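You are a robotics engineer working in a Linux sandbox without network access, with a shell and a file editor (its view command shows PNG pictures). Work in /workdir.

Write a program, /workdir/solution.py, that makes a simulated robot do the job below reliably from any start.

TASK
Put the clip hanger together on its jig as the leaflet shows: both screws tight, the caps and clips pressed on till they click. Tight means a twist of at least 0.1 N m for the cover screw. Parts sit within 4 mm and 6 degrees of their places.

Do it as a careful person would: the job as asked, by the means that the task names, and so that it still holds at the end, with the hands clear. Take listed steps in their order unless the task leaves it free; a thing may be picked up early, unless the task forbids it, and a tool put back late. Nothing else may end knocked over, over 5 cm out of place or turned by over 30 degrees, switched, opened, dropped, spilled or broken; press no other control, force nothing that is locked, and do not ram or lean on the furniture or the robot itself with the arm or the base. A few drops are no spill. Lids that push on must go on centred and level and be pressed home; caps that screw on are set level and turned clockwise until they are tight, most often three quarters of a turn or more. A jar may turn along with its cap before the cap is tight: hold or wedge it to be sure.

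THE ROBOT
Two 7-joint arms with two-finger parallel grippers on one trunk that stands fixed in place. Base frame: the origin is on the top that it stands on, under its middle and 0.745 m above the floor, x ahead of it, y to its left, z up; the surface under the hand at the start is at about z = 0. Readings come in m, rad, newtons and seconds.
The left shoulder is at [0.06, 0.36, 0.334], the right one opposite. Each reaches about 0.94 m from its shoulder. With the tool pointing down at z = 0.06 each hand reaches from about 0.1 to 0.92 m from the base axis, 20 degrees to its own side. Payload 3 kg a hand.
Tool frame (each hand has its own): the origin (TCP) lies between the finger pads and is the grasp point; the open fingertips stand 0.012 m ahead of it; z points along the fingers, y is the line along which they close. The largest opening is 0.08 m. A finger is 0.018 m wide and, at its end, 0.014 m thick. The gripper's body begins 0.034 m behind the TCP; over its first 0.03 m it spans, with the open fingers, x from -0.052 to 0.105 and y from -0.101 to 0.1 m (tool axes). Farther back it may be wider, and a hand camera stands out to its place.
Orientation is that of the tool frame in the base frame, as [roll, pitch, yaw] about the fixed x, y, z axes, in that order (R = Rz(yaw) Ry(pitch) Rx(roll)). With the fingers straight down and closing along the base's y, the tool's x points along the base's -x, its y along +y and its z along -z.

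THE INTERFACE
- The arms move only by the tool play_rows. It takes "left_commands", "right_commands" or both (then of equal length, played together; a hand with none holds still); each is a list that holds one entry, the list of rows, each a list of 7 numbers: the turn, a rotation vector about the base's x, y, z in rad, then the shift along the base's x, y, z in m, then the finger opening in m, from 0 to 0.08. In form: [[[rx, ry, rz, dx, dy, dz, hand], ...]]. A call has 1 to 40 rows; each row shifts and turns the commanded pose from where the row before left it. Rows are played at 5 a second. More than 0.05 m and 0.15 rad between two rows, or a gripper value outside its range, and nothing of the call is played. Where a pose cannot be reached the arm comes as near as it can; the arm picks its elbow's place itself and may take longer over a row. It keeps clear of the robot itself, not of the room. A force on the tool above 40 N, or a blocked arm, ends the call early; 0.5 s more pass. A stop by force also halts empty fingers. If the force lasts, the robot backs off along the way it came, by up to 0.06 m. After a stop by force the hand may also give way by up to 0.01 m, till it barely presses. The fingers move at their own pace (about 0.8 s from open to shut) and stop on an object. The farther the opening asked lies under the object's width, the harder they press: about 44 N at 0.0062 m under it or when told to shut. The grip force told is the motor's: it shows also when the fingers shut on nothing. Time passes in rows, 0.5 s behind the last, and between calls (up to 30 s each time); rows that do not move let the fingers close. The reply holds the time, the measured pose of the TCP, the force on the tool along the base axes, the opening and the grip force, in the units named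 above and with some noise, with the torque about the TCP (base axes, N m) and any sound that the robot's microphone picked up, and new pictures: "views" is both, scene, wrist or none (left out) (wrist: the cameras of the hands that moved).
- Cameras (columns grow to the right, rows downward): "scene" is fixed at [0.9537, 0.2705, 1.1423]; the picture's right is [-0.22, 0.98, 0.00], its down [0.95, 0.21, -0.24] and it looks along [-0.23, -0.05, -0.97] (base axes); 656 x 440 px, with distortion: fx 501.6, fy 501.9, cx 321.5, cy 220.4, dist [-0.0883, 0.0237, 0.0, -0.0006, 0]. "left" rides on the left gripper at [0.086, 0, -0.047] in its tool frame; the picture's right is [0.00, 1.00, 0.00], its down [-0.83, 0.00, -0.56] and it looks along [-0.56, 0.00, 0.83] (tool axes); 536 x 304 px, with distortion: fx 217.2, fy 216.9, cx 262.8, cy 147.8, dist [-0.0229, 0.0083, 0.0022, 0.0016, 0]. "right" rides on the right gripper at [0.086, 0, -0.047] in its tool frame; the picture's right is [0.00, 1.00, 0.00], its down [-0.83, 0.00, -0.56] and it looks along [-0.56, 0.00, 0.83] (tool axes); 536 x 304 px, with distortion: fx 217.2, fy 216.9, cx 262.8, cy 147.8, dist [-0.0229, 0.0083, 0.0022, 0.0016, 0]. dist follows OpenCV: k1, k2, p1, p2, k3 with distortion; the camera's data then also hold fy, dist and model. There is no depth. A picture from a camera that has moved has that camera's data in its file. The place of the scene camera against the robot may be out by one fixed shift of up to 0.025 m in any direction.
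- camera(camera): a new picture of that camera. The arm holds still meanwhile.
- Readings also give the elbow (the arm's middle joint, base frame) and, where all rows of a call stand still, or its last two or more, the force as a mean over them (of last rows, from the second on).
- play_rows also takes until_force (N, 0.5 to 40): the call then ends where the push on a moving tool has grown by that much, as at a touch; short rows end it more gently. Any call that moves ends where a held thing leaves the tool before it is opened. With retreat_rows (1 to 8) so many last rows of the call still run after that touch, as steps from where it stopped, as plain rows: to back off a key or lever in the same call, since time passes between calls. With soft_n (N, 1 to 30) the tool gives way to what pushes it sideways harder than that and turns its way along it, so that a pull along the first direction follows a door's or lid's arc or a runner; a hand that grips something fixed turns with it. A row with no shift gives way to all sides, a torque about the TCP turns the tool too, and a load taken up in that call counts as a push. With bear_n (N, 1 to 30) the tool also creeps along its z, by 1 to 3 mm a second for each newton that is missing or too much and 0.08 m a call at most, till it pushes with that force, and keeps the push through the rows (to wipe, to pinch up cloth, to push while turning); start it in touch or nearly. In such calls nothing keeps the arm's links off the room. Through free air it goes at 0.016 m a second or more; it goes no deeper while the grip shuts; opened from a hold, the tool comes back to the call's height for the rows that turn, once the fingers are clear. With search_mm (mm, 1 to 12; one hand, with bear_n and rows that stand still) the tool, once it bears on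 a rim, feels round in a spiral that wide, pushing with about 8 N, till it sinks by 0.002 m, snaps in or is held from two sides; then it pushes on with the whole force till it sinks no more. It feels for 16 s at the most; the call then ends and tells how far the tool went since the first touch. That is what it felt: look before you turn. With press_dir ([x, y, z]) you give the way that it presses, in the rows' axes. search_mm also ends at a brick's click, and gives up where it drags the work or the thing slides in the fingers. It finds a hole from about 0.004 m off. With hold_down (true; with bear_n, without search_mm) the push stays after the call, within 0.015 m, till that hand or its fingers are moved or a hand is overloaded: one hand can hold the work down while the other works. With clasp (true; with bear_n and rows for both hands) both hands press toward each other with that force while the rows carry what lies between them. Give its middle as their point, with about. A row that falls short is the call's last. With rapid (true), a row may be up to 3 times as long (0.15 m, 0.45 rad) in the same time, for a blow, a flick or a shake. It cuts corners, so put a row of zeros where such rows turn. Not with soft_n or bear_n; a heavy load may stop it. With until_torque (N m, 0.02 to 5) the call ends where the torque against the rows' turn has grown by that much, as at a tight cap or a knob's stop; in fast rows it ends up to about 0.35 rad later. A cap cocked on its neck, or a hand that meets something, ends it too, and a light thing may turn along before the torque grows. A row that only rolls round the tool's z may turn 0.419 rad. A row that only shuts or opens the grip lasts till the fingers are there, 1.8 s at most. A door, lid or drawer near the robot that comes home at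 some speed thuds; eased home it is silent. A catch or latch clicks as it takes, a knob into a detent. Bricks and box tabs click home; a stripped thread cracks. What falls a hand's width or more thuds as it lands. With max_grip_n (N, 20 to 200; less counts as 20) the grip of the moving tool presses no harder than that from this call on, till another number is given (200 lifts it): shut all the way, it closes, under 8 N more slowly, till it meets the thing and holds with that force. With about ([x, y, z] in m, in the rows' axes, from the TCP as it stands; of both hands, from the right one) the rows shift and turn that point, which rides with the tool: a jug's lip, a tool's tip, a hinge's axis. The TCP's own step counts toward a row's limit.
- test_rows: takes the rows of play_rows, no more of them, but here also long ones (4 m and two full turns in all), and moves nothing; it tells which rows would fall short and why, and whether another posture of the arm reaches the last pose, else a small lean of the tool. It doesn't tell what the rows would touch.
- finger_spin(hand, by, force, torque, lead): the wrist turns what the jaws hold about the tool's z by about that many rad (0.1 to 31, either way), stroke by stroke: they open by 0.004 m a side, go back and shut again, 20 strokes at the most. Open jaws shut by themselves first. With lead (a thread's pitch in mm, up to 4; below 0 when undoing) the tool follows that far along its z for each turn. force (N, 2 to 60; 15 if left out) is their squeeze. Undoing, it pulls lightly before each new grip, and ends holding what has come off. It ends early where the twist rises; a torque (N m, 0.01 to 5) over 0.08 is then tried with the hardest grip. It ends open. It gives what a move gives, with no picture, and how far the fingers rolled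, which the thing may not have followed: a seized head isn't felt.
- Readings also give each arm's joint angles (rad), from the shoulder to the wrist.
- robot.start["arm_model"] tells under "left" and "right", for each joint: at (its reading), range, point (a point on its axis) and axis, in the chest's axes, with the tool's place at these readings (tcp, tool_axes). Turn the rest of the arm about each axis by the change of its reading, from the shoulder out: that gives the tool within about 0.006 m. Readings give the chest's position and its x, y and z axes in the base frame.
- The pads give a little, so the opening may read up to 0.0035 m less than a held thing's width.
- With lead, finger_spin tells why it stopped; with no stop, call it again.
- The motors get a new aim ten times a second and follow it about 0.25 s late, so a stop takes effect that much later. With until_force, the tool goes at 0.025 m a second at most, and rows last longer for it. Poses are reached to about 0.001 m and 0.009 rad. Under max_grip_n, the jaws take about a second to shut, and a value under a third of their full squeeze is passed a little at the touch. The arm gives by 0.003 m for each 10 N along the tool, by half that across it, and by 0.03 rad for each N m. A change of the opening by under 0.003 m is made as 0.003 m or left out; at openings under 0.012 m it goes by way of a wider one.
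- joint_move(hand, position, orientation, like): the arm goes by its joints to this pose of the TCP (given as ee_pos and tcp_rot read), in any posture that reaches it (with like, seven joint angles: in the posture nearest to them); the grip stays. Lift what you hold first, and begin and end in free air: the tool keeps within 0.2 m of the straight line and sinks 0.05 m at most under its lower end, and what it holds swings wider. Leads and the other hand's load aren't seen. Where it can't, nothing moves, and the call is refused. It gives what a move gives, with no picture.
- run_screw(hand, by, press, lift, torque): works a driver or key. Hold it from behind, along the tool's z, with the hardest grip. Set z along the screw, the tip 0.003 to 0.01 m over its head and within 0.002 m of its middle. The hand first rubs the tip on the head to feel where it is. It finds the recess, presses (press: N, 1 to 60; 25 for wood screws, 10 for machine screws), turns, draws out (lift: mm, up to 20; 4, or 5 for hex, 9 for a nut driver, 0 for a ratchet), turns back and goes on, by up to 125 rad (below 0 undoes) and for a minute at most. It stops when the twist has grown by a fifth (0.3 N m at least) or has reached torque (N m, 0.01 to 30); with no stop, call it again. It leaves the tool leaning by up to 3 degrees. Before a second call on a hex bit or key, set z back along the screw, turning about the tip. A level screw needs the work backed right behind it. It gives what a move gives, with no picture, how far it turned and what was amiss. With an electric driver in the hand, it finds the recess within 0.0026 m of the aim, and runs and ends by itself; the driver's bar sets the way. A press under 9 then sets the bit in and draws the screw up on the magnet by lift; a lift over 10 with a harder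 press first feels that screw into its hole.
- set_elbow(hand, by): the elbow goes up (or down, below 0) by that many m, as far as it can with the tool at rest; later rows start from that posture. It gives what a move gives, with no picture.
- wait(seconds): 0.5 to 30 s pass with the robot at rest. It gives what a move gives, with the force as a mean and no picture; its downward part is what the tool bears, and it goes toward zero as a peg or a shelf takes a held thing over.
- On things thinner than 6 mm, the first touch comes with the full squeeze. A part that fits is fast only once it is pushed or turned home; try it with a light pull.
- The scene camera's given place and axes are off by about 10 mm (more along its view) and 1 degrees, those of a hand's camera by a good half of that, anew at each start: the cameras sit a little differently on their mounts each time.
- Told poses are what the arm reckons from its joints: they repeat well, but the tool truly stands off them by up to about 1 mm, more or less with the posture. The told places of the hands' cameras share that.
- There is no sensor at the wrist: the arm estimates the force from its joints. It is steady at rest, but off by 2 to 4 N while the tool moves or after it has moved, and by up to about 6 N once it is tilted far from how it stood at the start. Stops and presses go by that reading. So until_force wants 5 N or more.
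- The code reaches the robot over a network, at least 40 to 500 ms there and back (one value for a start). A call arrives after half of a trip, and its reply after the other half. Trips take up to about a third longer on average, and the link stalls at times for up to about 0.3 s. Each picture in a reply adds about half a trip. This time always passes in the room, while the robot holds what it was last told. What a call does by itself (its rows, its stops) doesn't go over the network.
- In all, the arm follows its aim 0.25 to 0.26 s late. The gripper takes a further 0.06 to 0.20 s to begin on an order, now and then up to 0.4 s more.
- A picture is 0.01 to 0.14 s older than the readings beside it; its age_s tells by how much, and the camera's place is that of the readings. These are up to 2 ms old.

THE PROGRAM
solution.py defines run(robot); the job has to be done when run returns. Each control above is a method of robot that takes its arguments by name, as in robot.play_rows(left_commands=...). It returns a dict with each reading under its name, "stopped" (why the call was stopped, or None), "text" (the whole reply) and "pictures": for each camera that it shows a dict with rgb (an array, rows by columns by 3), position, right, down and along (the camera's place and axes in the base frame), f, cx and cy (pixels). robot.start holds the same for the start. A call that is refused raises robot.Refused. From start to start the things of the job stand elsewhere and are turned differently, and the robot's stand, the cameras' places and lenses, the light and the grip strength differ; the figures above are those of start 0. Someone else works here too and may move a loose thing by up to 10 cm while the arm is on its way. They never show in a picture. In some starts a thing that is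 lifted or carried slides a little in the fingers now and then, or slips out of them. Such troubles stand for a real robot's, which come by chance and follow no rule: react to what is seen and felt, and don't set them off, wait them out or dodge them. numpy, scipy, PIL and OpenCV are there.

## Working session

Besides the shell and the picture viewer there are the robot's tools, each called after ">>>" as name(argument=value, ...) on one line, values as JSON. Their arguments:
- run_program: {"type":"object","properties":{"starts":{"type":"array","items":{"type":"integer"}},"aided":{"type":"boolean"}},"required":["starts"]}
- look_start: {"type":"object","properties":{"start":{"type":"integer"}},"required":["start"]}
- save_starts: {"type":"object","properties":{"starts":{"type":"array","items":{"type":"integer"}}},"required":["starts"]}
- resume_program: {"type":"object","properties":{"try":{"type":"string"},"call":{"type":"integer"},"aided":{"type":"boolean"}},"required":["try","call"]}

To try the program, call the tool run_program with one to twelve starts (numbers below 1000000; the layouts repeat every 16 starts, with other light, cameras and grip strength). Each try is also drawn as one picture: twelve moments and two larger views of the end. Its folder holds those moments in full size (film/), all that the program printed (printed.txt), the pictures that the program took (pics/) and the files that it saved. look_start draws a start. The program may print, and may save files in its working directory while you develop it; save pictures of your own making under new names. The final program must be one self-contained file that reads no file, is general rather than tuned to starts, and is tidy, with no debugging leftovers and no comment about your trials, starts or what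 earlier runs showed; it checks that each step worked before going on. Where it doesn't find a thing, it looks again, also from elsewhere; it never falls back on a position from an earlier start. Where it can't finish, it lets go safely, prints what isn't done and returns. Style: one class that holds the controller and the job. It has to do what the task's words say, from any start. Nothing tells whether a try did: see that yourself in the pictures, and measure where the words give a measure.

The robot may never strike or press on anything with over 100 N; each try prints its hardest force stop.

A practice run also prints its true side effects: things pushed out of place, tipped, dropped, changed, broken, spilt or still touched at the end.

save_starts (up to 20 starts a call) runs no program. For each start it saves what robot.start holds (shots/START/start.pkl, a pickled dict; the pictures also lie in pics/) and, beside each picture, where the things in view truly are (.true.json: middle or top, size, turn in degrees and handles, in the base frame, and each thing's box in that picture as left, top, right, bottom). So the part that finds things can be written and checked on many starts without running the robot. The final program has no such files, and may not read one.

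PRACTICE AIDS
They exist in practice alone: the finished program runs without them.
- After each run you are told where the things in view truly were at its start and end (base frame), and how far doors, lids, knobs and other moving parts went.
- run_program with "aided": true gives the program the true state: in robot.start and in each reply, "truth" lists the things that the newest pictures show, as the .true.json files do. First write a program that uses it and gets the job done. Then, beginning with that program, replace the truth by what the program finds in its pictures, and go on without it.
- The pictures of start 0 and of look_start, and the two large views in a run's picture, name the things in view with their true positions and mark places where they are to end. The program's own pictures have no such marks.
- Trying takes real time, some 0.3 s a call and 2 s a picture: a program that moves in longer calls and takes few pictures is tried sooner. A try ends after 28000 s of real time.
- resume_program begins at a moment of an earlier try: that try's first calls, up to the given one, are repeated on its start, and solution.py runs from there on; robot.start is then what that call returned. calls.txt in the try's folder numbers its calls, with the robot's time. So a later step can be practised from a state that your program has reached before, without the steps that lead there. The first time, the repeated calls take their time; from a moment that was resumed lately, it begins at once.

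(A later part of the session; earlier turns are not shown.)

```bash
cd /workdir && cat src/e_robot.py src/f_plan.py
```

```text
class Assembler:
    """The controller and the job.

    A hand's pose is that of its upright frame: the origin is the grasp point, z points back along the fingers,
    y is the closing line and the camera is on the side of -x.
    """

    def __init__(self, robot):
        self.robot = robot
        self.reply = robot.start
        self.arms = robot.start["arm_model"]
        self.chest = 1000 * np.array(robot.start["chest position"])
        self.aim = {hand: self.hand(hand) for hand in HANDS}
        self.opening = dict.fromkeys(HANDS, WIDE)
        self.mount = {camera: np.eye(4) for camera in HANDS + ("scene",)}
        self.cast = {camera: cast_of(picture["rgb"].astype(np.float32))
                     for camera, picture in robot.start["pictures"].items()}
        self.held = dict.fromkeys(HANDS)
        self.things = [self.thing("base", shift(*self.shoulder(hand)[:2])) for hand in HANDS]
        self.ceiling = 275.0
        self.jig = None
        self.flipped = False
        self.heard = ""
        self.misses = []

    # ------------------------------------------------------------ readings

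    def call(self, control, **arguments):
        self.reply = getattr(self.robot, control)(**arguments)
        self.heard += str(self.reply.get("heard") or "")
        return self.reply

    @property
    def clicked(self):
        return "snap" in self.heard or "click" in self.heard

    def hand(self, hand):
        pose = shift(*1000 * np.array(self.reply[hand + "_ee_pos"]))
        pose[:3, :3] = Rotation.from_euler("xyz", self.reply[hand + "_tcp_rot"]).as_matrix()
        return pose @ DOWN

    def width(self, hand):
        return 1000 * self.reply[hand + "_gripper_width"]

    def force(self, hand):
        return np.array(self.reply[hand + "_contact_force"])

    def view(self, camera, picture):
        told = shift(*1000 * np.array(picture["position"]))
        told[:3, :3] = Rotation.from_matrix(np.c_[picture["right"], picture["down"], picture["along"]]).as_matrix()
        view = SimpleNamespace(
            camera=camera, rgb=picture["rgb"].astype(np.float32), told=told, pose=told @ self.mount[camera],
            matrix=np.array([[picture["f"], 0, picture["cx"]], [0, picture.get("fy", picture["f"]), picture["cy"]],
                             [0, 0, 1]]),
            lens=np.array(picture.get("dist", np.zeros(5)), float), cast=self.cast[camera],
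            clear=np.pad(np.ones(np.array(picture["rgb"].shape[:2]) - 4, np.float32), 2))
        view.maps = colours(view.rgb, view.cast)
        if camera in HANDS:
            view.hand, view.width = self.hand(camera), self.width(camera)
            self.mask_fingers(view, 0.5 if self.mount[camera][:3, 3].any() else 7.0)
        return view

    @staticmethod
    def mask_fingers(view, margin):
        half = view.width / 2
        for side in (-1, 1):
            for levels in (((-TIP, 0, 14.5, 9), (9, 0, 15.5, 9.5)), ((9, 6, 15.5, 9.5), (34, 14, 30, 11))):
                corners = [(sx * (depth + margin), side * (half + y), z - margin)
                           for z, inner, outer, depth in levels for y in (inner - margin, outer + margin)
                           for sx in (-1, 1)]
                cv2.fillConvexPoly(view.clear, shadow(view, apply(view.hand, corners)), 0)

    def snap(self, hand):
        """A picture from the hand's camera, with the arm at rest."""
        self.play(hand, [self.aim[hand]] * 2, views="wrist")
        return self.view(hand, self.reply["pictures"][hand])

    # ------------------------------------------------------------ the arms

    def shoulder(self, hand):
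        return self.chest + 1000 * np.array(self.arms[hand]["point"][0])

    def side(self, hand):
        """The way round that the arm's first joint turns: the arms are mirror images."""
        return self.arms[hand]["axis"][0][2]

    def distance(self, hand, pose):
        return norm(pose[:2, 3] - self.shoulder(hand)[:2])

    def nearest(self, pose):
        return min(HANDS, key=lambda hand: self.distance(hand, pose))

    def bearing(self, hand, pose):
        """The direction from the shoulder to the pose."""
        x, y, _ = pose[:3, 3] - self.shoulder(hand)
        return np.degrees(np.arctan2(y, x))

    def twist(self, hand, pose):
        """The hand's yaw, counted the way round that its wrist can go."""
        middle = self.bearing(hand, pose) + self.side(hand) * (185 if self.flipped else 45)
        return middle + wrap(yaw_of(pose) - middle)

    def links(self, hand, angles):
        """The hand's pose and the joints' points and axes at these joint angles."""
        arm = self.arms[hand]
        pose, points, axes = shift(*self.chest), [], []
        for point, axis, angle in zip(1000 * np.array(arm["point"]), unit(np.array(arm["axis"])), angles - arm["at"]):
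            points.append(apply(pose, point))
            axes.append(pose[:3, :3] @ axis)
            joint = spin(*np.degrees(angle) * axis)
            joint[:3, 3] = point - joint[:3, :3] @ point
            pose = pose @ joint
        tool = shift(*1000 * np.array(arm["tcp"]))
        tool[:3, :3] = np.array(arm["tool_axes"]).T
        return pose @ tool @ DOWN, np.array(points), np.array(axes)

    def posture(self, hand, pose):
        """The joint angles with the elbow up and the hand at the pose, or None if that is hard on the arm."""
        room = norm(apply(pose, BODY)[:, :2] - self.shoulder(hand)[:2], axis=1).min()
        if room < 97 or self.distance(OTHER[hand], pose) < 260 or self.flipped and self.distance(hand, pose) > 300:
            return None
        bearing = self.bearing(hand, pose)
        first, last = np.radians((bearing, bearing - self.twist(hand, pose))) * self.side(hand)
        if self.flipped:
            angles, free = np.array([first, 0.35, 0.1, 2.8, -2.7, 0.1, last + 2.45]), [0, 1, 2, 3, 5, 6]
        else:
            angles, free = np.array([first, 0.7, 0, 1.8, 0, 0.8, last]), [0, 1, 3, 4, 5, 6]
        for _ in range(16):
            now, points, axes = self.links(hand, angles)
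            turn = cv2.Rodrigues(pose[:3, :3] @ now[:3, :3].T)[0].ravel()
            error = np.r_[(pose[:3, 3] - now[:3, 3]) / 300, turn]
            if norm(error) < 0.002:
                low, high = np.array(self.arms[hand]["range"]).T
                easy = angles[3] > 0.62 and (self.flipped or abs(angles[4]) < (1.7 if angles[5] > 0.3 else 1.3))
                return angles if easy and np.all(np.minimum(angles - low, high - angles) > JOINT_MARGINS) else None
            jacobian = np.c_[np.cross(axes, now[:3, 3] - points) / 300, axes].T[:, free]
            step = jacobian.T @ np.linalg.solve(jacobian @ jacobian.T + 1e-4 * np.eye(6), error)
            angles[free] += step * min(1, 0.5 / np.abs(step).max())
        return None

    def line(self, hand, start, end, stride=25.0):
        """Poses from start to end, a row apart, turning the way round that the wrist can go."""
        ends = np.array([np.r_[pose[:3, 3], turn_of(pose @ spin(z=-yaw_of(pose)))[:2], self.twist(hand, pose)]
                         for pose in (start, end)])
        span = ends[1] - ends[0]
        count = int(max(norm(span[:3]) / stride, (norm(span[3:5]) + abs(span[5])) / 8)) + 1
        return [shift(x, y, z) @ spin(a, b) @ spin(z=yaw)
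                for x, y, z, a, b, yaw in np.linspace(*ends, count + 1)[1:]]

    def play(self, hand, poses, opening=None, **options):
        """Runs the hand through the poses; returns why it was stopped, or None."""
        if opening is not None:
            self.opening[hand] = float(np.clip(opening, 0, WIDE))
        for first in range(0, len(poses), 40):
            track = [self.aim[hand]] + poses[first:first + 40]
            steps = [gap(a, b) for a, b in zip(track, track[1:])]
            rows = [[*map(float, np.radians(step[3:])), *map(float, step[:3] / 1000), self.opening[hand] / 1000]
                    for step in steps]
            reply = self.call("play_rows", **{hand + "_commands": [rows]}, **options)
            short = any(key.startswith(hand + " hand out of reach") for key in reply)
            astray = np.abs(gap(track[-1], self.hand(hand))).max() > 1.8
            self.aim[hand] = self.hand(hand) if reply["stopped"] or astray else track[-1]
            self.check_hold(hand)
            if reply["stopped"] or short:
                return reply["stopped"] or "out of reach"
        return None

    def move(self, hand, pose, stride=25.0, **options):
        return self.play(hand, self.line(hand, self.aim[hand], pose, stride), **options)

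    def move_joints(self, hand, angles):
        tool = self.links(hand, angles)[0] @ DOWN
        self.call("joint_move", hand=hand, position=(tool[:3, 3] / 1000).tolist(), like=angles.tolist(),
                  orientation=Rotation.from_matrix(tool[:3, :3]).as_euler("xyz").tolist())
        self.aim[hand] = self.hand(hand)

    def raise_elbow(self, hand):
        if abs(self.reply[hand + "_joint angles"][2]) > 0.15:
            self.call("set_elbow", hand=hand, by=0.3)

    def unwind(self, hand):
        """Rolls the hand back from wherever the wrist has spun it."""
        roll = np.degrees(self.reply[hand + "_joint angles"][6]) * self.side(hand)
        angles = np.linspace(0, roll, int(abs(roll) / 8) + 2)[1:]
        self.play(hand, [self.aim[hand] @ spin(z=angle) for angle in angles])

    # ------------------------------------------------------------ keeping clear

    @staticmethod
    def thing(kind, pose):
        return SimpleNamespace(kind=kind, pose=pose, model=MODELS[kind], fitted=False, failures=0)

    @staticmethod
    def heights(things):
        """A map of how high the things stand, one mm to a cell."""
        prisms = [apply(thing.pose, prism) for thing in things for prism in thing.model.prisms]
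        heights = np.zeros((2000, 1400), np.float32)
        for prism in sorted(prisms, key=lambda prism: prism[:, 2].max()):
            hull = cv2.convexHull(np.int32(16 * (prism[:, :2] - CORNER)))
            cv2.fillConvexPoly(heights, hull, prism[:, 2].max(), shift=4)
        return heights

    def lying(self, without=None):
        """The known things that are in no hand."""
        apart = [held.thing for held in self.held.values() if held] + [without]
        return [thing for thing in self.things if not any(thing is other for other in apart)]

    def relief(self, without=None, caution=1):
        """The height of all that lies about, widened by 2, 7 and 12 mm, or not at all if caution is 0."""
        heights = np.maximum(self.heights(self.lying(without)), self.ceiling)
        return {margin: cv2.dilate(heights, np.ones((2 * margin * caution + 1,) * 2)) for margin in (2, 7, 12)}

    @staticmethod
    def height_at(heights, points):
        column, row = np.clip(np.round(points[..., :2] - CORNER).astype(int), 0, (1399, 1999)).T
        return heights[row, column].T

    def depth(self, heights, points, floor=0.0):
        """How far the deepest of the points lies in the relief; below zero, how far it is above it.

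        A flipped hand comes in low, so it may reach under the side of the leaning leaflet.
        """
        for thing in self.things if self.flipped else ():
            if thing.kind == "leaflet":
                x, y, z = apply(inv(thing.pose), points).T
                points = points[(np.abs(np.abs(x) - 210) > 20) | (y > 170) | (z < 20) | (z > 1.73 * y - 50)]
        return (np.maximum(self.height_at(heights, points), floor) - points[:, 2]).max()

    @staticmethod
    def fingers(opening):
        return np.array([(x, side * (opening / 2 + y), z) for side in (-1, 1) for x in np.linspace(-9, 9, 5)
                         for y, z in ((0, -TIP), (5, -TIP), (10, -TIP), (14, -TIP), (16, 9), (22, 17), (28, 25))])

    def bulk(self, hand, angles):
        """Points on the gripper's body and the arm at these joint angles."""
        pose, joints, axes = self.links(hand, angles)
        back = axes[4] * np.sign(axes[4] @ (joints[3] - joints[4]))
        inward = axes[5] * self.side(hand)
        balls = [(apply(pose, (0, 0, 207)), 55), (joints[4], 75)]
        balls += [(joints[3] + aside * axes[3], 72) for aside in (-70, 0, 70)]
        balls += [(centre, 75) for centre in np.linspace(joints[1], joints[2], 12)]
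        balls += [(joints[4] + along * back + aside * inward, radius + along / 15) for along in range(0, 331, 30)
                  for aside, radius in ((0, 62), (np.interp(along, (120, 270), (82, 10)), 54))]
        points = np.vstack([centre + radius * BALL for centre, radius in balls])
        return np.vstack([apply(pose, BODY), points[norm(points[:, :2] - joints[0, :2], axis=1) > 120]])

    def is_clear(self, hand, pose, relief, margin=4.0):
        angles = self.posture(hand, pose)
        return angles is not None and self.depth(relief[7], self.bulk(hand, angles)) < -margin

    def hoist(self, hand, pose, low, floor, relief):
        """The pose, raised till the arm and the low points on the hand are clear, and the cost of its posture."""
        pose = shift(z=max(self.depth(relief[12], apply(pose, low), floor) + 8, 0)) @ pose
        for _ in range(8):
            angles = self.posture(hand, pose)
            depth = self.depth(relief[12], apply(pose, BODY) if angles is None else self.bulk(hand, angles))
            if depth < -6 or pose[2, 3] > 400:
                break
            pose = shift(z=min(depth + 10, 60)) @ pose
        return pose, 50 * (angles is None) + 200 * (depth > 0)

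    def way(self, hand, stops, relief):
        """The poses of the lowest clear way through the stops, and its cost."""
        flat = stops[:1] + [pose for a, b in zip(stops, stops[1:]) for pose in self.line(hand, a, b)]
        held = self.held[hand]
        low = self.fingers(self.opening[hand])
        if held:
            low = np.vstack([low, apply(held.pose, held.thing.model.skin)])
        floor = 0 if len(flat) < 5 else 20 if held else 45
        heights = [self.hoist(hand, pose, low, floor, relief)[0][2, 3] for pose in flat]
        poses, costs = zip(*(self.hoist(hand, shift(z=height - pose[2, 3]) @ pose, low, floor, relief)
                             for pose, height in zip(flat, ndimage.maximum_filter1d(heights, 3))))
        lift = sum(raised[2, 3] - pose[2, 3] for raised, pose in zip(poses, flat))
        corners = [stops[0], *poses, stops[-1]]
        return (len(flat) + sum(costs) + lift / (20 if held else 100),
                [pose for a, b in zip(corners, corners[1:]) for pose in self.line(hand, a, b, 40)])

    def travel(self, hand, goal, opening=None):
        """Takes the hand to the goal, over or round everything known; returns why it was stopped, or None.

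        The elbow sinks as the hand turns, so it is raised again after each part of the turn.
        """
        if opening is not None:
            self.opening[hand] = opening
        if self.flipped:
            return self.move(hand, goal)
        self.raise_elbow(hand)
        start, relief = self.aim[hand], self.relief()
        cost, poses = self.way(hand, [start, goal], relief)
        direct = self.line(hand, start, goal)
        if cost > 2 * len(direct) + 15:
            for radius in (120, 240):
                for x, y in arc(0, 0, radius, range(0, 360, 60)):
                    other = self.way(hand, [start, shift(x, y) @ direct[len(direct) // 2], goal], relief)
                    cost, poses = min((cost, poses), other, key=lambda way: way[0])
        turned = np.cumsum([norm(gap(a, b)[3:]) for a, b in zip([start] + poses, poses)])
        legs = turned // (turned[-1] / (turned[-1] // 65 + 1) + 0.01)
        for leg in np.unique(legs):
            stopped = self.play(hand, [pose for pose, own in zip(poses, legs) if own == leg])
            if stopped:
                return stopped
            self.raise_elbow(hand)
        return None

    def viewpoint(self, hand, point, distance, yaw, pitch=20.0):
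        """A clear pose from which the hand's camera looks at the point, as near to the wish as can be."""
        relief = self.relief()
        changes = sorted((abs(turn) / 45 + abs(tip) / 12 + farther / 30, turn, tip, farther)
                         for turn in range(-180, 180, 30) for tip in range(-50, 21, 10) for farther in range(0, 241, 30))
        for _, turn, tip, farther in changes:
            pose = shift(*point) @ spin(z=yaw + turn) @ spin(y=pitch + tip) @ shift(*-LENS - SIGHT * (distance + farther))
            if self.depth(relief[12], apply(pose, self.fingers(self.opening[hand])), 15) < -8:
                if self.is_clear(hand, pose, relief, 10):
                    return pose
        return None
```

```bash
cd /workdir && cat src/g_survey.py src/h_pick.py
```

```text
    # ------------------------------------------------------------ finding things

    def park(self, hand):
        if norm(gap(self.aim[hand], PARKS[hand])[:3]) > 30:
            self.travel(hand, PARKS[hand])

    def look(self, hand, point, distance, yaw, pitch=20.0):
        """A list with the hand's view of the point; it is empty if the point can't be looked at."""
        self.park(OTHER[hand])
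        if not self.held[hand]:
            self.opening[hand] = WIDE
        pose = self.viewpoint(hand, point, distance, yaw, pitch)
        if pose is None:
            return []
        self.travel(hand, pose)
        return [self.snap(hand)]

    def look_on_jig(self, hand, x, y, distance, yaw=0.0, pitch=20.0, z=PLATE_TOP):
        return self.look(hand, apply(self.jig.pose, (x, y, z)), distance, yaw_of(self.jig.pose) - 90 + yaw, pitch)

    @staticmethod
    def spot_jig(view, rough, turns=(0,)):
        """The jig's pose in a view, after its score; an uncalibrated camera may put it above or under the table."""
        yaws = [yaw_of(rough) + turn + change for turn in turns for change in range(-4, 5, 2)]
        return best_of([spot_colour([view], "jig", rough[:2, 3], 40, z, 2.0, yaws) for z in range(-36, 37, 6)])

    def find_jig(self):
        """Finds the jig by its green plate, and which way it faces by its blocks; returns the views taken."""
        _, plate = best_of([spot_colour([self.view(camera, picture)], "plate", (550, 0), 600, 0, 3.0)
                            for camera, picture in self.reply["pictures"].items()])
        for x, y in [plate[:2, 3]] + [(x, y) for y in (100, 400, -150) for x in (650, 400)]:
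            for view in self.look("left", (x, y, 0), 370, 0, 25):
                _, plate = spot_colour([view], "plate", (x, y), 300, 0, 3.0)
                score, pose = self.spot_jig(view, plate, (0, 180))
                if score > 0.4:
                    self.jig = self.thing("jig", frame(*pose[:2, 3], 0, yaw_of(pose)))
                    self.things.append(self.jig)
                    return [view]
        raise RuntimeError("the jig was not found")

    def note_tall_things(self, views):
        """Notes where the leaflet and the screwdriver stand, so that the hands can go low."""
        self.things = [thing for thing in self.things if thing.kind not in ("leaflet", "screwdriver")]
        for view in views:
            view.pose = view.told @ self.mount[view.camera]
        score, pose = find_leaflet([masked(view, [self.jig], 15) for view in views], self.jig.pose)
        if score > 0.1:
            self.things.append(self.thing("leaflet", pose))
        score, pose = best_of([spot([view], "screwdriver", view.pose[:2, 3], 450, 0) for view in views])
        if score > 0.33:
            self.things.append(self.thing("screwdriver", pose))
        self.ceiling = 0.0

    def calibrate(self, hand):
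        """Measures how the hand's camera sits on its mount, from pictures of the jig."""
        if hand == "left":
            plan = [(0, 0, 230, 0, 30), (110, -20, 150, 0, 20), (-110, -20, 150, 0, 20), (-60, 0, 170, -80, 30),
                    (0, 0, 170, -170, 5), (60, 0, 170, 80, 0), (0, 0, 120, -10, 0)]
        else:
            plan = [(-70, 0, 230, 0, 10), (-130, -20, 150, 0, 10), (20, 0, 150, 0, 10), (-70, 0, 170, -60, 0),
                    (-70, 0, 170, 100, 25), (-70, 0, 170, 190, 25), (-50, 0, 130, 40, 0)]
        for turn in (0, 20, -20):
            views = [view for x, y, distance, yaw, pitch in plan
                     for view in self.look_on_jig(hand, x, y, distance, yaw + turn, pitch)]
            guesses = [self.spot_jig(view, self.jig.pose)[1] for view in views]
            mount, pose, error = calibrate(views, guesses, self.jig.pose)
            if error < 0.6:
                self.mount[hand] = mount
                return pose
        raise RuntimeError(f"the {hand} camera could not be calibrated")

    def prepare(self):
        """Finds the jig, calibrates the cameras and finds all that lies round the jig."""
        views = self.find_jig()
        for hand, side in zip(HANDS, (1, -1)):
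            views += self.look_on_jig(hand, side * 420, 100, 370, 0, 25)
            views += self.look_on_jig(hand, side * 120, 250, 350, 180, 10, z=80)
        self.note_tall_things(views)
        self.calibrate("right")
        self.jig.pose = self.calibrate("left")
        self.note_tall_things(views)
        self.survey()

    def hide_others(self, view, kind, thing=None, work=True):
        """The view without the known things that could be taken for a part of this kind, the work included or not."""
        grounds = [] if "wood" in MODELS[kind].colours else ["board"]
        others = [other for other in self.things if other is not thing and other.kind not in grounds + ["jig"]
                  and (work or not other.fitted or other.kind == kind)]
        if kind in ("board", "left arm", "right arm"):
            return masked(masked(view, others, 2), [SimpleNamespace(pose=self.jig.pose, model=MODELS["blocks"])], 2)
        if kind in ("screw", "clip"):
            return masked(masked(view, others, 6), [SimpleNamespace(pose=self.jig.pose, model=MODELS["blocks"])], 3)
        return masked(view, others, 2)

    def floors(self, kind, pose, doubt=0.0):
        """The heights on which a part may lie there: those of the table, the board, the jig's plate or the work."""
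        points = np.vstack([apply(pose, MODELS[kind].skin) + (x, y, 0) for x, y in arc(0, 0, doubt, range(0, 360, 90))])
        heights = self.height_at(self.heights([thing for thing in self.things if thing.kind in ("jig", "board")]), points)
        floors = {0.0 if height < 4 else 8.0 if height < 10 or 16.9 < height < 19 else PLATE_TOP for height in heights}
        floors |= set(self.height_at(self.heights([thing for thing in self.things if thing.fitted]), points).round()) - {0}
        return sorted(floors | {18.0} if 8 in floors and kind in ("cover", "yoke") else floors)

    def seek(self, views, kind, centre, reach, thing=None, work=True):
        """The rough pose of the thing, or of another part of its kind than those known, or None."""
        views = [self.hide_others(view, kind, thing, work) for view in views]
        if not views:
            return None
        floor = 0 if thing is None else np.clip(apply(thing.pose, thing.model.skin)[:, 2].min(), 0, 18 if work else 45)
        score, pose = spot(views, kind, centre, reach, floor)
        if kind != "board":
            middle = apply(pose, MODELS[kind].middle)
            score, pose = best_of([spot(views, kind, middle, 15, floor) for floor in self.floors(kind, pose)])
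        return pose if score > SURE.get(kind, 0.52) else None

    def note_board(self, views):
        pose = self.seek(views, "board", self.jig.pose[:2, 3], 620)
        if pose is not None:
            views = [view for view in views if norm(view.pose[:2, 3] - pose[:2, 3]) < 260]
            poses = [pose @ spin(z=turn + change) for turn in (0, 180) for change in (-1.5, 0, 1.5)]
            pose = search(views, MODELS["board"].edges, poses, 6, 1.0)
            self.things.append(self.thing("board", refine(views, "board", pose, LEVEL)[0]))

    def note_parts(self, views):
        for index, kind in enumerate(PARTS):
            if sum(thing.kind == kind for thing in self.things) > PARTS[:index].count(kind):
                continue
            pose = self.seek(views, kind, self.jig.pose[:2, 3], 620)
            if pose is not None:
                self.things.append(self.thing(kind, pose))
        plates = sorted((thing for thing in self.things if thing.kind in ("cover", "yoke") and not thing.fitted),
                        key=lambda thing: darkness(views, thing.pose))
        if len(plates) == 2:
            for thing, kind in zip(plates, ("yoke", "cover")):
                thing.kind, thing.model = kind, MODELS[kind]

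    def survey(self, decoys=()):
        """Looks the table over, from other sides if need be, till every loose part is found; decoys count last."""
        for shifted, yaw in ((0, 0), (70, 50), (-70, -50)):
            views = [view for hand, side in zip(HANDS, (1, -1))
                     for x, y in ((140, -140), (140, 70), (140, 280), (430, 280), (430, 70), (430, -140))
                     for view in self.look_on_jig(hand, side * x + shifted, y + shifted / 2, 270, yaw, z=0)]
            self.things = [thing for thing in self.things if thing.fitted or thing.kind not in PARTS + ["board"]]
            self.note_board(views)
            self.note_parts([masked(view, decoys, 20) for view in views])
            self.note_parts(views)
            if sum(thing.kind in PARTS for thing in self.things) == len(PARTS):
                return

    # ------------------------------------------------------------ taking and carrying

    def missed(self, pose):
        """How often a grip or a resting place like this one has come to nothing."""
        return sum(norm(gap(pose, miss)[:3]) < 12 and norm(gap(pose, miss)[3:]) < 20 for miss in self.misses)

    def has_room(self, pose, opening, width, relief):
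        fingers = np.vstack([self.fingers(opening), self.fingers(width)])
        return self.depth(relief[2], apply(pose, fingers)) < 0 and self.depth(relief[7], apply(pose, BODY)) < -4

    def can_reach(self, hand, pose, relief):
        return self.is_clear(hand, pose, relief) and self.posture(hand, shift(z=30) @ pose) is not None

    def fitters(self, seats):
        """The hands that reach as far as these seats."""
        return [hand for hand in HANDS if self.distance(hand, seats[0]) < 760]

    def best_seat(self, hand, hold, seats, relief):
        """Of the seats on which the hand can fit a part that it holds so, the easiest for its wrist; or None."""
        seats = sorted(seats, key=lambda seat: abs(self.twist(hand, seat @ hold.pose) - self.bearing(hand, seat)))
        return next((seat for seat in seats if hold.suits and self.distance(hand, seat @ hold.pose) < 770
                     and self.can_reach(hand, seat @ hold.pose, relief)), None)

    def best_hold(self, thing, seats, hands, relief, direct=False, limit=np.inf):
        """The best way to take the thing, or None; seat is set if the hand can go on to fit it there."""
        best = None
        for hold in thing.model.holds:
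            if hold.cost >= limit or best and hold.cost >= best.cost:
                break
            if direct and not hold.suits or tilt_of(thing.pose @ hold.spot) > 60:
                continue
            pose = thing.pose @ hold.pose
            for hand in hands if self.has_room(pose, hold.opening, hold.width, relief) else ():
                if self.can_reach(hand, pose, relief):
                    seat = self.best_seat(hand, hold, seats, relief)
                    detour = 0 if seat is not None else 4 if hand in self.fitters(seats) else 4.8
                    cost = hold.cost + detour + 1.5 * self.missed(thing.pose @ hold.spot) + self.distance(hand, pose) / 1000
                    if (not best or cost < best.cost) and not (direct and seat is None):
                        best = SimpleNamespace(hand=hand, hold=hold, seat=seat, cost=cost, flipped=self.flipped)
        return best

    def plan(self, thing, seats, hands=HANDS):
        """The best hold with room to spare, else one that only just has room, else one with the wrist flipped."""
        for flipped, caution in product((False, True), (1, 0)):
            self.flipped = flipped
            plan = self.best_hold(thing, seats, hands, self.relief(thing, caution))
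            self.flipped = False
            if plan:
                return plan
        return None

    def measure(self, thing, pose, views):
        """A loose part's exact pose from a rough one, after the share of its edges that agree with it."""
        kind, middle = thing.kind, apply(pose, thing.model.middle)
        views = [self.hide_others(view, kind, thing, False) for view in views]
        if kind == "screw":
            return best_of([refine_screw(views, middle, floor, rest) for rest in (LYING, PROPPED, UPENDED)
                            for floor in self.floors(kind, shift(*middle), 9)])
        if kind == "cap":
            pose, share = refine(views, kind, shift(*middle - thing.model.middle), LEVEL)
            return share, shift(*pose[:3, 3])
        if is_toppled(kind, pose):
            return best_of([spot_fallen_clip(views[0], middle, 15, floor) for floor in self.floors(kind, pose)])
        pose, share = refine(views, kind, pose, FREE)
        floor = min(self.floors(kind, pose), key=lambda floor: abs(floor - pose[2, 3]))
        if kind != "hook" and tilt_of(pose) < (25 if kind == "bar" else 8) and abs(pose[2, 3] - floor) < 6:
            flat, flat_share = refine(views, kind, frame(*pose[:2, 3], floor, yaw_of(pose)), LEVEL)
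            if flat_share > share - 0.1:
                return flat_share, flat
        return share, pose

    def walk_round(self, hand, thing, pose, view):
        """Looks at a cap that may have toppled from two more sides and notes how it lies; returns whether it is one."""
        views = [view] + [each for turn in (-110, 110)
                          for each in self.look(hand, pose[:3, 3], 120, yaw_of(view.hand) + turn, 0)]
        views = [self.hide_others(each, "cap", thing, False) for each in views]
        score, pose = best_of([refine_cap(views, pose[:3, 3], floor) for floor in self.floors("cap", pose)])
        if score > 0.8:
            thing.pose = pose
        return score > 0.8

    def inspect(self, hand, thing):
        """Looks closely at a loose part and notes how it lies; returns the views, none if it isn't there."""
        kind, middle = thing.kind, apply(thing.pose, thing.model.middle)
        yaw, pitch = self.bearing(hand, thing.pose) + 55 * thing.failures, 20
        if kind in ACROSS:
            yaw, pitch = yaw + wrap(2 * (yaw_of(thing.pose) + ACROSS[kind] - yaw)) / 2, 0 if kind == "clip" else 20
        views = self.look(hand, middle, NEAR.get(kind, 130), yaw, pitch)
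        if kind == "screw" and views:
            views += self.look(hand, middle, 110, yaw_of(views[0].hand) + (-90 if hand == "left" else 90), 5)
        for work in (True, False) if views else ():
            found = self.seek(views, kind, middle, 60, thing, work)
            share, pose = best_of([self.measure(thing, pose, views) for pose in (found, thing.pose) if pose is not None])
            if kind == "cap" and share < 0.7 and found is not None and self.walk_round(hand, thing, found, views[0]):
                return views
            if share > {"screw": 0.46, "clip": 0.62}.get(kind, 0.55):
                backward = kind == "clip" and not is_toppled(kind, pose) and jaw_sign(views[0], pose) < 0
                thing.pose = pose @ frame(0, -20, 0, 180) if backward else pose
                return views
        return []

    def find_again(self, hand, thing):
        """Seeks a part round the place where it was; returns whether it is found."""
        middle = apply(thing.pose, thing.model.middle)
        for turn in (0, 70):
            views = self.look(hand, middle, 280, self.bearing(hand, thing.pose) + turn)
            pose = self.seek(views, thing.kind, middle, 200, thing)
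            if pose is not None:
                thing.pose = pose
                return True
        return False

    def set_fingers(self, hand, opening):
        self.play(hand, [self.aim[hand]], opening)

    def ease(self, hand):
        """Takes the pressure off after a touch."""
        self.move(hand, shift(z=max(self.force(hand)[2], 0) / STIFFNESS) @ self.aim[hand])

    def is_unmoved(self, thing, view):
        if thing.kind == "screw":
            share, pose = self.measure(thing, thing.pose, [view])
            seen, noted = (project(view, apply(each, thing.model.middle)) for each in (pose, thing.pose))
            return share > 0.3 and norm(seen - noted) < 15
        layers = layers_of(self.hide_others(view, thing.kind, thing, False), thing.kind, thing.pose)
        return fit(layers, thing.pose, (2, 2, 1, 1, 1, 1), (6, 3, 1.5))[1] > 0.5

    def note_held(self, hand, thing, pose):
        """Notes the thing as lying so in the hand's frame, and where it comes from."""
        self.held[hand] = SimpleNamespace(thing=thing, pose=pose, width=self.width(hand), source=self.hand(hand) @ pose)

    def pick(self, hand, thing, hold, views):
        """Grips the thing, if a last look finds it unmoved; returns whether it is in the hand."""
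        planned = thing.pose @ hold.pose
        self.travel(hand, shift(z=45) @ planned, hold.opening)
        if not is_toppled(thing.kind, thing.pose):
            view = self.snap(hand)
            if not self.is_unmoved(thing, view):
                return False
            _, thing.pose = self.measure(thing, thing.pose, views + [view])
        goal = thing.pose @ hold.pose
        if norm(gap(planned, goal)[3:]) > 15:
            return False
        self.move(hand, shift(z=15 if self.flipped else 30) @ goal)
        if self.move(hand, goal, 4, until_force=8):
            self.ease(hand)
        x, _, z = (inv(goal) @ self.hand(hand))[:3, 3]
        if z < 2.5:
            self.set_fingers(hand, 0)
            if -hold.play - 2 < self.width(hand) - hold.width < hold.play and self.width(hand) > 1.5:
                self.note_held(hand, thing, shift(-x, 0, -z) @ hold.grasp)
                return True
            self.set_fingers(hand, hold.opening)
        self.move(hand, shift(z=30) @ goal)
        return False

    def pick_flipped(self, hand, thing, hold, views):
        """Picks a thing close to the hand's own shoulder: the wrist swings over where there is most room, and back."""
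        heights, above = self.relief()[12], shift(z=45) @ thing.pose @ hold.pose

        def danger(swing):
            shapes = [self.bulk(hand, angles) for angles in swing]
            shapes += [apply(pose, BODY) for pose in self.line(hand, self.links(hand, swing[-1])[0], above)]
            return sum(max(self.depth(heights, points) + 30, 0) for points in shapes)

        swing = min((SWING + (turn, 0, 0, 0, 0, 0, 0) for turn in (0, -0.2, 0.2, -0.4, 0.4, -0.7, -1, -1.3)), key=danger)
        if not self.carry(hand, self.links(hand, swing[0])[0]):
            return False
        self.move_joints(hand, swing[-1])
        self.flipped, entry = True, self.aim[hand]
        self.pick(hand, thing, hold, views)
        for goal in (shift(z=15) @ self.aim[hand], entry, entry):
            with suppress(InterruptedError):
                self.move(hand, goal)
        self.flipped = False
        for angles in swing[-2:0:-1]:
            with suppress(self.robot.Refused):
                self.move_joints(hand, angles)
        self.move_joints(hand, swing[0])
        return self.held[hand] is not None

    def let_go(self, hand, spare=8.0):
        """Opens the fingers and lifts the hand off."""
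        held, self.held[hand] = self.held[hand], None
        held.thing.pose = self.hand(hand) @ held.pose
        self.set_fingers(hand, max(held.width + spare, 14))
        self.move(hand, shift(z=30) @ self.aim[hand], 10)

    def check_hold(self, hand):
        """Breaks off the step if the part has left the hand, and notes it as lying below."""
        held = self.held[hand]
        if held and abs(self.width(hand) - held.width) > min(2.5, held.width / 2):
            self.let_go(hand)
            floor = self.height_at(self.heights(self.work()), apply(held.thing.pose, held.thing.model.middle))
            held.thing.pose = frame(*held.thing.pose[:2, 3], floor, yaw_of(held.thing.pose))
            raise InterruptedError(f"the {held.thing.kind} slipped out")

    def carry(self, hand, goal):
        """Takes the held part to the hand's goal; returns whether it arrived."""
        return any(not self.travel(hand, goal) for _ in range(3))

    def free_places(self, hand, relief):
        """Poses on and round the jig in which the held part would lie flat and clear, the handiest first."""
        held, now = self.held[hand], self.aim[hand]
        thing, grasp = held.thing, inv(held.pose)
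        rest = LYING if thing.kind == "screw" else shift(*-thing.model.middle[:2])
        if is_toppled(thing.kind, held.pose):
            points = apply(held.source, thing.model.skin)
            rest = shift(*-points.mean(0)[:2], -points[:, 2].min()) @ held.source
        spots = np.array([(x, y, 0) for x in range(-400, 401, 20) for y in range(-130, 211, 20)], float)
        ground, places = np.minimum(self.heights([self.jig]), PLATE_TOP), []
        for yaw in range(0, 360, 30):
            points = spots[:, None] + apply(spin(z=yaw) @ rest, thing.model.skin)
            low = self.height_at(ground, apply(self.jig.pose, points)).min(1)
            high = self.height_at(relief[12], apply(self.jig.pose, points)).max(1)
            inside = np.all(np.abs(points[..., :2] - (0, 40)) < (430, 190), axis=(1, 2))
            free = inside & (low == high)
            for (x, y, _), floor in zip(spots[free], low[free]):
                pose = self.jig.pose @ frame(x, y, floor, yaw) @ rest
                turn = abs(self.twist(hand, pose @ grasp) - self.twist(hand, now))
                places.append((norm(pose[:2, 3] - thing.pose[:2, 3]) / 100 + turn / 90 + (floor == 0), pose))
        return [pose for _, pose in sorted(places, key=lambda place: place[0])]

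    def resting_places(self, hand, seats):
        """Free places from which a hand that reaches the seat can take the held part, if possible so as to suit it."""
        held, relief = self.held[hand], self.relief()
        kind, fitters = held.thing.kind, self.fitters(seats)
        demands = [(True, 12)] * (kind == "screw") + [(True, 3), (False, 3)]
        if is_toppled(kind, held.pose):
            demands = [(False, 12)]
        for (direct, doubt), pose in product(demands, self.free_places(hand, relief)):
            near = [other for other in fitters if self.distance(other, pose) < 730]
            if near and not self.missed(pose) and self.can_reach(hand, pose @ inv(held.pose), relief):
                landings = (self.thing(kind, nudge(pose, (0, 0, 0, 0, 0, turn))) for turn in (0, -doubt, doubt))
                if all(self.best_hold(landing, seats, near, relief, direct, MAKESHIFT) for landing in landings):
                    yield pose

    def put_down(self, hand, pose):
        goal = pose @ inv(self.held[hand].pose)
        if self.carry(hand, shift(z=14) @ goal):
            if self.move(hand, shift(z=-4) @ goal, 2, until_force=6):
                self.ease(hand)
            self.let_go(hand)

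    def ferry(self, hand, seats):
        """Lays the held part down where it can be taken anew, or else where it came from."""
        thing = self.held[hand].thing
        for pose in chain(islice(self.resting_places(hand, seats), 3), [self.held[hand].source]):
            self.misses.append(pose)
            self.put_down(hand, pose)
            if not self.held[hand]:
                return
        raise RuntimeError(f"the {thing.kind} could not be laid down")

    def loose(self, kind):
        return [thing for thing in self.things if thing.kind == kind and not thing.fitted]

    def take(self, kind, seats):
        """Gets a loose part of this kind into a hand that can fit it; returns that hand and its seat.

        What keeps eluding the camera or the fingers may be no such part at all, so another one is sought then.
        """
        decoys = []
        for _ in range(20):
            doubted = [thing for thing in self.loose(kind) if thing.failures >= 4]
            if doubted or not self.loose(kind):
                decoys += doubted
                self.survey(decoys)
                if not self.loose(kind):
                    raise RuntimeError(f"the {kind} was not found")
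            in_the_way = [thing for thing in self.loose(kind) if norm(gap(thing.pose, seats[0])[:2]) < 30]
            plans = [(self.plan(thing, seats), thing) for thing in in_the_way or self.loose(kind)]
            plan, thing = min(plans, key=lambda pair: pair[0].cost if pair[0] else np.inf)
            hand = plan.hand if plan else self.nearest(thing.pose)
            views = self.inspect(hand, thing)
            plan = views and self.plan(thing, seats, [hand])
            if not views:
                thing.failures += 2 if self.find_again(hand, thing) else 4
            elif not plan:
                thing.failures += 1
            elif not (self.pick_flipped if plan.flipped else self.pick)(hand, thing, plan.hold, views):
                thing.failures += 1
                self.misses.append(thing.pose @ plan.hold.spot)
            else:
                thing.failures = 0
                if plan.seat is not None:
                    return hand, plan.seat
                self.ferry(hand, seats)
        raise RuntimeError(f"the {kind} could not be taken")
```

```bash
cd /workdir && cat src/i_fit.py src/j_job.py; cat build.py
```

```text
    # ------------------------------------------------------------ fitting parts

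    def work(self):
        return [self.jig] + [thing for thing in self.things if thing.fitted]

    def part(self, kind):
        return next(thing for thing in self.work() if thing.kind == kind)

    def layer(self, view, thing, heights):
        """What fit needs to find those edges of a thing that nothing hides."""
        edges = carried(thing.pose, thing.model.edges)
        rays = unit(view.pose[:3, 3] - edges[:, :3])
        starts = edges[:, :3] + edges[:, 3:6] * 0.7 + (0, 0, 1.5)
        points = starts[:, None] + rays[:, None] * np.arange(0, 70, 1.5)[:, None]
        free = np.all(self.height_at(heights, points) < points[..., 2], axis=1)
        return view, view.rgb @ TINTS.get(thing.kind, RED), thing.model.edges[free]

    def locate(self, view, things):
        """The move that takes these things from where they are noted to where the view shows them."""
        heights = self.heights(self.lying())
        layers = [(view, image, carried(inv(self.jig.pose) @ thing.pose, edges)) for thing in things
                  if thing.model.edges is not None for _, image, edges in [self.layer(view, thing, heights)] if len(edges)]
        pose, share = fit(layers, self.jig.pose, (2, 2, 1, 0.3, 0.3, 0.5), (4, 2.5, 1.5))
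        return pose @ inv(self.jig.pose)

    def measure_held(self, hand, view):
        """Notes how a long part lies in the hand, in which it may have slid down and tipped."""
        held = self.held[hand]
        layers = [(view, image, carried(held.pose, edges))
                  for _, image, edges in layers_of(view, held.thing.kind, view.hand @ held.pose)]
        trials = [(0.55, held.pose)]
        for slides in ([(0, 0)], [(z, pitch) for z in (-2, -5, -8) for pitch in (-4, 0, 4)]):
            for z, pitch in slides:
                for reaches in ((4, 2, 1.5), (7, 4, 2, 1.5)):
                    pose, share = fit(layers, view.hand @ shift(z=z) @ spin(y=pitch), (2, 1, 1.5, 0.5, 3, 1), reaches)
                    slide = norm(gap(np.eye(4), inv(view.hand) @ pose) / (1, 1, 4, 1, 2, 1))
                    pose = inv(view.hand) @ pose @ held.pose
                    if slide < 6 and apply(pose, held.thing.model.skin)[:, 2].max() > -TIP:
                        trials.append((share - 0.03 * slide, pose))
            if best_of(trials)[0] > 0.65:
                break
        _, held.pose = best_of(trials)
        held.thing.pose = view.hand @ held.pose

    def aim_at(self, hand, seat):
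        """The hand's pose that puts its part on the seat, by a picture that shows both."""
        view = self.snap(hand)
        if self.held[hand].thing.model.size > 100:
            self.measure_held(hand, view)
        seen = self.locate(masked(view, [self.held[hand].thing], 2), self.work()) @ seat
        return frame(*seen[:2, 3], seat[2, 3], yaw_of(seen)) @ inv(self.held[hand].pose)

    def settle(self, hand, goal):
        """Comes down to the goal, always from the same side because the joints stick, and makes good what is amiss."""
        out = unit(np.r_[goal[:2, 3] - self.shoulder(hand)[:2], 0])
        aside = np.r_[-3 * out[1], 3 * out[0], 10, 1.5 * out[:2], 2]
        target = goal
        for _ in range(2):
            self.play(hand, self.line(hand, self.aim[hand], nudge(target, aside))
                      + [nudge(target, share * aside) for share in (1, 0.6, 0.3, 0.1, 0, 0)])
            error = gap(self.hand(hand), goal)
            if norm(error[:2]) < 0.45 and norm(error[3:5]) < 0.4 and abs(error[5]) < 0.25:
                break
            target = nudge(self.aim[hand], error)

    def lower(self, hand, goal, beyond, force=7.0):
        """Goes straight down till it touches; returns how far the hand then is above the goal."""
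        drop = self.hand(hand)[2, 3] - goal[2, 3] + beyond
        touched = self.move(hand, shift(z=-drop) @ self.aim[hand], 1.2, until_force=force)
        height = self.hand(hand)[2, 3] - goal[2, 3]
        if touched:
            self.ease(hand)
        return height

    def feel(self, hand, goal, reach=3.0, force=10.0):
        """Feels round for the way down; returns how far the hand then is above the goal."""
        self.play(hand, [self.aim[hand]] * 2, bear_n=force, search_mm=reach, press_dir=[0, 0, -1])
        self.aim[hand] = self.hand(hand)
        return self.hand(hand)[2, 3] - goal[2, 3]

    def insert(self, hand, seat, depth):
        """Lowers the held part onto its seat, whose guides it meets that far above; returns whether it is there."""
        for _ in range(3):
            if not self.carry(hand, shift(z=depth + 25) @ seat @ inv(self.held[hand].pose)):
                return False
            goal = self.aim_at(hand, seat)
            self.move(hand, shift(z=depth + 6) @ goal)
            goal = self.aim_at(hand, seat)
            self.settle(hand, shift(z=depth + 3) @ goal)
            height = self.lower(hand, goal, 4)
            for _ in range(2):
                if height > 2 and not self.clicked:
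                    height = self.feel(hand, goal)
            held = self.held[hand]
            astray = drift(apply(held.pose, held.thing.model.skin), self.hand(hand), goal)
            if self.clicked or height < max(depth / 3, 2.5) and astray < 6:
                return True
            self.move(hand, shift(z=depth + 6) @ goal, 5)
        return False

    def press(self, hand, slant):
        """Pushes down ever harder, and toward the hook by the share slant of that, till it clicks."""
        rest, start, total = self.force(hand) * (1, 1, 0), self.hand(hand), np.zeros(3)
        for _ in range(24):
            force = self.force(hand) - rest
            step = np.r_[(force[:2] + slant * max(force[2], 0) * self.jig.pose[:2, 1]) / 8, -1.2]
            if self.clicked or norm(self.force(hand)) > 37:
                break
            if self.play(hand, [shift(*step) @ self.aim[hand]] * 2):
                return self.ease(hand)
            total += step
        self.move(hand, shift(*-total) @ shift(z=gap(start, self.hand(hand))[2]) @ self.aim[hand], 3)
        self.aim[hand] = self.hand(hand)

    def review(self, hand, point):
        """Looks at this point of the work and notes where its parts lie now; returns the view."""
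        x, y, z = apply(inv(self.jig.pose), point)
        view, = self.look_on_jig(hand, x / 2, y / 2, 170, z=z)
        view.pose = inv(self.locate(view, [self.jig])) @ view.pose
        heights = self.heights(self.lying())
        for thing in self.work()[1:]:
            if thing.model.edges is not None:
                layer = self.layer(view, thing, heights)
                if len(layer[2]) > max(len(thing.model.edges) / 3, 12):
                    thing.pose, _ = fit([layer], thing.pose, LEVEL, (4, 2.5, 1.5))
        return view

    def check(self, hand, thing, seat):
        """Looks whether the part lies on its seat."""
        thing.pose, thing.fitted = seat, True
        view = self.review(hand, apply(seat, thing.model.middle))
        pose, share = fit([self.layer(view, thing, self.heights(self.lying()))], thing.pose, LEVEL, (4, 2.5, 1.5))
        thing.fitted = share > (0.4 if thing.kind == "bar" else 0.55) and drift(thing.model.skin, pose, seat) < 4.5
        return thing.fitted

    def touch(self, hand, point, opening):
        """Lowers the fingertips onto what stands up to 10 mm above the point; returns how high that is."""
        goal = frame(*point, self.bearing(hand, shift(*point))) @ shift(z=TIP)
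        self.park(OTHER[hand])
        self.travel(hand, shift(z=22) @ goal, opening)
        self.settle(hand, shift(z=13) @ goal)
        return self.lower(hand, goal, 3, 6)

    def straddle(self, hand, top, opening=20):
        """Takes the closed fingers from the top of a screw's head, at this height, to its two sides."""
        self.move(hand, shift(z=3) @ self.aim[hand])
        self.set_fingers(hand, opening)
        self.move(hand, shift(z=top + TIP - 3.2 - self.aim[hand][2, 3]) @ self.aim[hand], 2)

    def lift_off(self, hand):
        self.set_fingers(hand, 20)
        self.move(hand, shift(z=12) @ self.aim[hand], 6)

    def pluck(self, hand, thing, top):
        """Lifts out a screw that has not found its thread."""
        self.straddle(hand, top - 3, 28)
        self.set_fingers(hand, 0)
        if self.width(hand) > 3:
            self.note_held(hand, thing, shift(z=-TIP - 9) @ LYING)

    def run_down(self, hand, thing, seat):
        """Turns the screw that is set in its hole till its head is on the cover; returns whether it is."""
        self.let_go(hand, 6)
        point = (*seat[:2, 3], self.part("cover").pose[2, 3] + 5)
        thing.pose, thing.fitted = seat, True
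        cover = self.touch(hand, point, 22)
        self.lift_off(hand)
        heads = [np.inf] * 2
        while True:
            head = self.touch(hand, point, 0) - cover
            if cover > 2.5 or not 4.5 < head < min(9.65, heads[-2] - 0.7):
                break
            heads.append(head)
            self.straddle(hand, point[2] + cover + head)
            self.call("finger_spin", hand=hand, by=min(2 * np.pi * (head - 3.5), 19), force=20, torque=0.08, lead=1)
            self.aim[hand] = self.hand(hand)
            self.lift_off(hand)
            self.unwind(hand)
        if cover < 2.5 and 5 <= head < 8 and len(heads) > 2:
            raise RuntimeError("a screw does not run down")
        if 8 <= head < 14:
            self.pluck(hand, thing, point[2] + cover + head)
        self.move(hand, shift(z=15) @ self.aim[hand], 6)
        thing.fitted = cover < 2.5 and 3 < head < 5
        thing.pose = shift(*point) @ (shift(z=-11) if thing.fitted else LYING)
        return thing.fitted

    def tighten(self, hand, screw):
        """Turns a screw that is run down, with the hardest grip, till it has twice resisted from the start of a stroke."""
        point, firm = apply(screw.pose, (0, 0, 11)), 0
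        for _ in range(3):
            self.straddle(hand, point[2] + self.touch(hand, point, 0))
            start = self.aim[hand]
            for _ in range(4):
                self.move(hand, start @ spin(z=50))
                self.set_fingers(hand, 0)
                gripped = abs(self.width(hand) - 10) < 2.5
                if gripped:
                    firm += "torque" in str(self.move(hand, start @ spin(z=15), until_torque=0.13))
                    self.move(hand, start @ spin(z=-60), until_torque=0.35)
                self.set_fingers(hand, 20)
                if firm >= 2 or not gripped:
                    break
            self.lift_off(hand)
            if firm >= 2:
                return
        raise RuntimeError("a screw did not get tight")

    def leave(self, hand, thing, seat):
        """Lets go of a part that only has to lie on its seat; returns whether it does."""
        self.let_go(hand, 6)
        return self.check(hand, thing, seat)

    def press_top(self, hand, kind, pose):
        """Presses with the closed fingertips on a cap or a clip that lies so."""
        self.touch(hand, apply(pose, (0, 1, 14) if kind == "clip" else (0, 0, 15.5)), 0)
        self.press(hand, 0.15 * (kind == "clip"))
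        self.move(hand, shift(z=20) @ self.aim[hand], 6)

    def snap_on(self, hand, thing, seat):
        """Presses the held part on, with the fingertips if the grip won't do; returns whether it clicked home."""
        with suppress(InterruptedError):
            self.press(hand, 0.3 * (thing.kind == "clip"))
            self.let_go(hand, 6)
        if not self.clicked and self.check(hand, thing, seat):
            self.press_top(hand, thing.kind, seat)
        if self.clicked:
            self.check(hand, thing, shift(z=-2) @ seat)
        thing.fitted = self.clicked
        return thing.fitted

    def is_home(self, cap):
        """Presses on a cap once more; returns whether nothing clicked or popped."""
        self.heard = ""
        self.press_top(self.nearest(cap.pose), "cap", cap.pose)
        return not self.heard

    # ------------------------------------------------------------ the job

    def studs(self):
        """Where the studs of the hanger's arms stand, by the side that they are on."""
        return {side: apply(self.part(kind).pose, (side * STUD[0], STUD[1], 14))
                for side, kind in ((1, "right arm"), (-1, "left arm"))}

    def place_of(self, kind, side):
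        """The pose in which a part comes to rest on the work, before it is screwed or pressed home."""
        if kind == "yoke":
            return self.jig.pose @ shift(z=PLATE_TOP)
        if kind == "cap":
            return shift(*self.studs()[side][:2], 44)
        if kind == "clip":
            return level(self.part("bar").pose) @ shift(side * 85, -27, 2)
        if kind == "bar":
            right, left = self.studs().values()
            return frame(*(right + left) / 2, np.degrees(np.arctan2(*(right - left)[1::-1])))
        yoke, facing = self.part("yoke").pose, yaw_of(self.jig.pose)
        middle = frame(*yoke[:2, 3], 0, facing + wrap(2 * (yaw_of(yoke) - facing)) / 2)
        return middle @ {"cover": shift(z=30), "screw": shift(side * 24, 0, 29.2)}.get(kind, shift(z=16))

    def fit_part(self, kind, side, depth):
        """Takes a part, fits it and makes sure that it sits; if not, takes it again."""
        finish = {"screw": self.run_down, "cap": self.snap_on, "clip": self.snap_on}.get(kind, self.leave)
        for _ in range(7):
            place = self.place_of(kind, side)
            seats = [place @ spin(z=yaw) for yaw in range(0, 360, max(MODELS[kind].turn, 30))]
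            with suppress(InterruptedError):
                hand, seat = self.take(kind, seats)
                thing, self.heard = self.held[hand].thing, ""
                if self.insert(hand, seat, depth) and finish(hand, thing, seat):
                    return
                if self.held[hand]:
                    self.ferry(hand, seats)
        raise RuntimeError(f"the {kind} could not be fitted")

    def tighten_screws(self):
        for screw in self.work():
            if screw.kind == "screw":
                self.tighten(self.nearest(screw.pose), screw)
        self.review(self.nearest(self.jig.pose), apply(self.jig.pose, (0, -60, 30)))

    def secure_caps(self):
        caps = [thing for thing in self.work() if thing.kind == "cap"]
        if not any(all([self.is_home(cap) for cap in caps]) for _ in range(4)):
            raise RuntimeError("a cap does not stay on")

    def withdraw(self):
        """Lays down whatever is still held and takes both hands away from the work."""
        for hand in HANDS:
            with suppress(InterruptedError, RuntimeError):
                if self.held[hand]:
                    self.ferry(hand, [self.jig.pose])
            with suppress(InterruptedError):
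                if self.held[hand]:
                    self.lower(hand, shift(z=-self.hand(hand)[2, 3]) @ self.hand(hand), 0)
                    self.let_go(hand)
            self.park(hand)

    def assemble(self):
        """Goes through the leaflet's steps; a part is given by its kind, its side and the depth of its guides."""
        steps = [("yoke", self.fit_part, "yoke", 0, 5),
                 ("hook", self.fit_part, "hook", 0, 12),
                 ("right arm", self.fit_part, "right arm", 1, 19),
                 ("left arm", self.fit_part, "left arm", -1, 19),
                 ("cover", self.fit_part, "cover", 0, 5),
                 ("right screw", self.fit_part, "screw", 1, 6),
                 ("left screw", self.fit_part, "screw", -1, 6),
                 ("tightening the screws", self.tighten_screws),
                 ("bar", self.fit_part, "bar", 0, 19),
                 ("right cap", self.fit_part, "cap", 1, 5),
                 ("left cap", self.fit_part, "cap", -1, 5),
                 ("pressing the caps home", self.secure_caps),
                 ("right clip", self.fit_part, "clip", 1, 10),
                 ("left clip", self.fit_part, "clip", -1, 10),
                 ("checking the caps", self.secure_caps)]
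        try:
            self.prepare()
            while steps:
                _, step, *arguments = steps[0]
                step(*arguments)
                steps.pop(0)
        except (RuntimeError, self.robot.Refused) as error:
            print(f"Stopped: {error}. Not done: {', '.join(name for name, *_ in steps)}.")
        else:
            print("The clip hanger is put together.")
        self.withdraw()


def run(robot):
    Assembler(robot).assemble()
import sys,glob,pickle,zlib,base64
src=''.join(open(f).read() for f in sorted(glob.glob('/workdir/src/*.py')))
open('/workdir/sol.py','w').write(src)
args=sys.argv[1:]; state='None'
if '-r' in args:
    i=args.index('-r'); a,b=args[i+1].split('_'); d=glob.glob(f'/workdir/runs/{int(a):03d}_start{b}')[0]; raw=open(f'{d}/state_{args[i+2]}.pkl','rb').read()
    print('resume',d.split('/')[-1],'call',pickle.loads(raw)[0]); state=repr(base64.b64encode(zlib.compress(raw)).decode()); args=args[:i]
if args:
    src+='\n\n_STATE='+state+'\n'+open('/workdir/harness.py').read()+'\n\n'+''.join(open(f).read()+'\n' for f in args)
open('/workdir/solution.py','w').write(src)
compile(src,'solution.py','exec')
```

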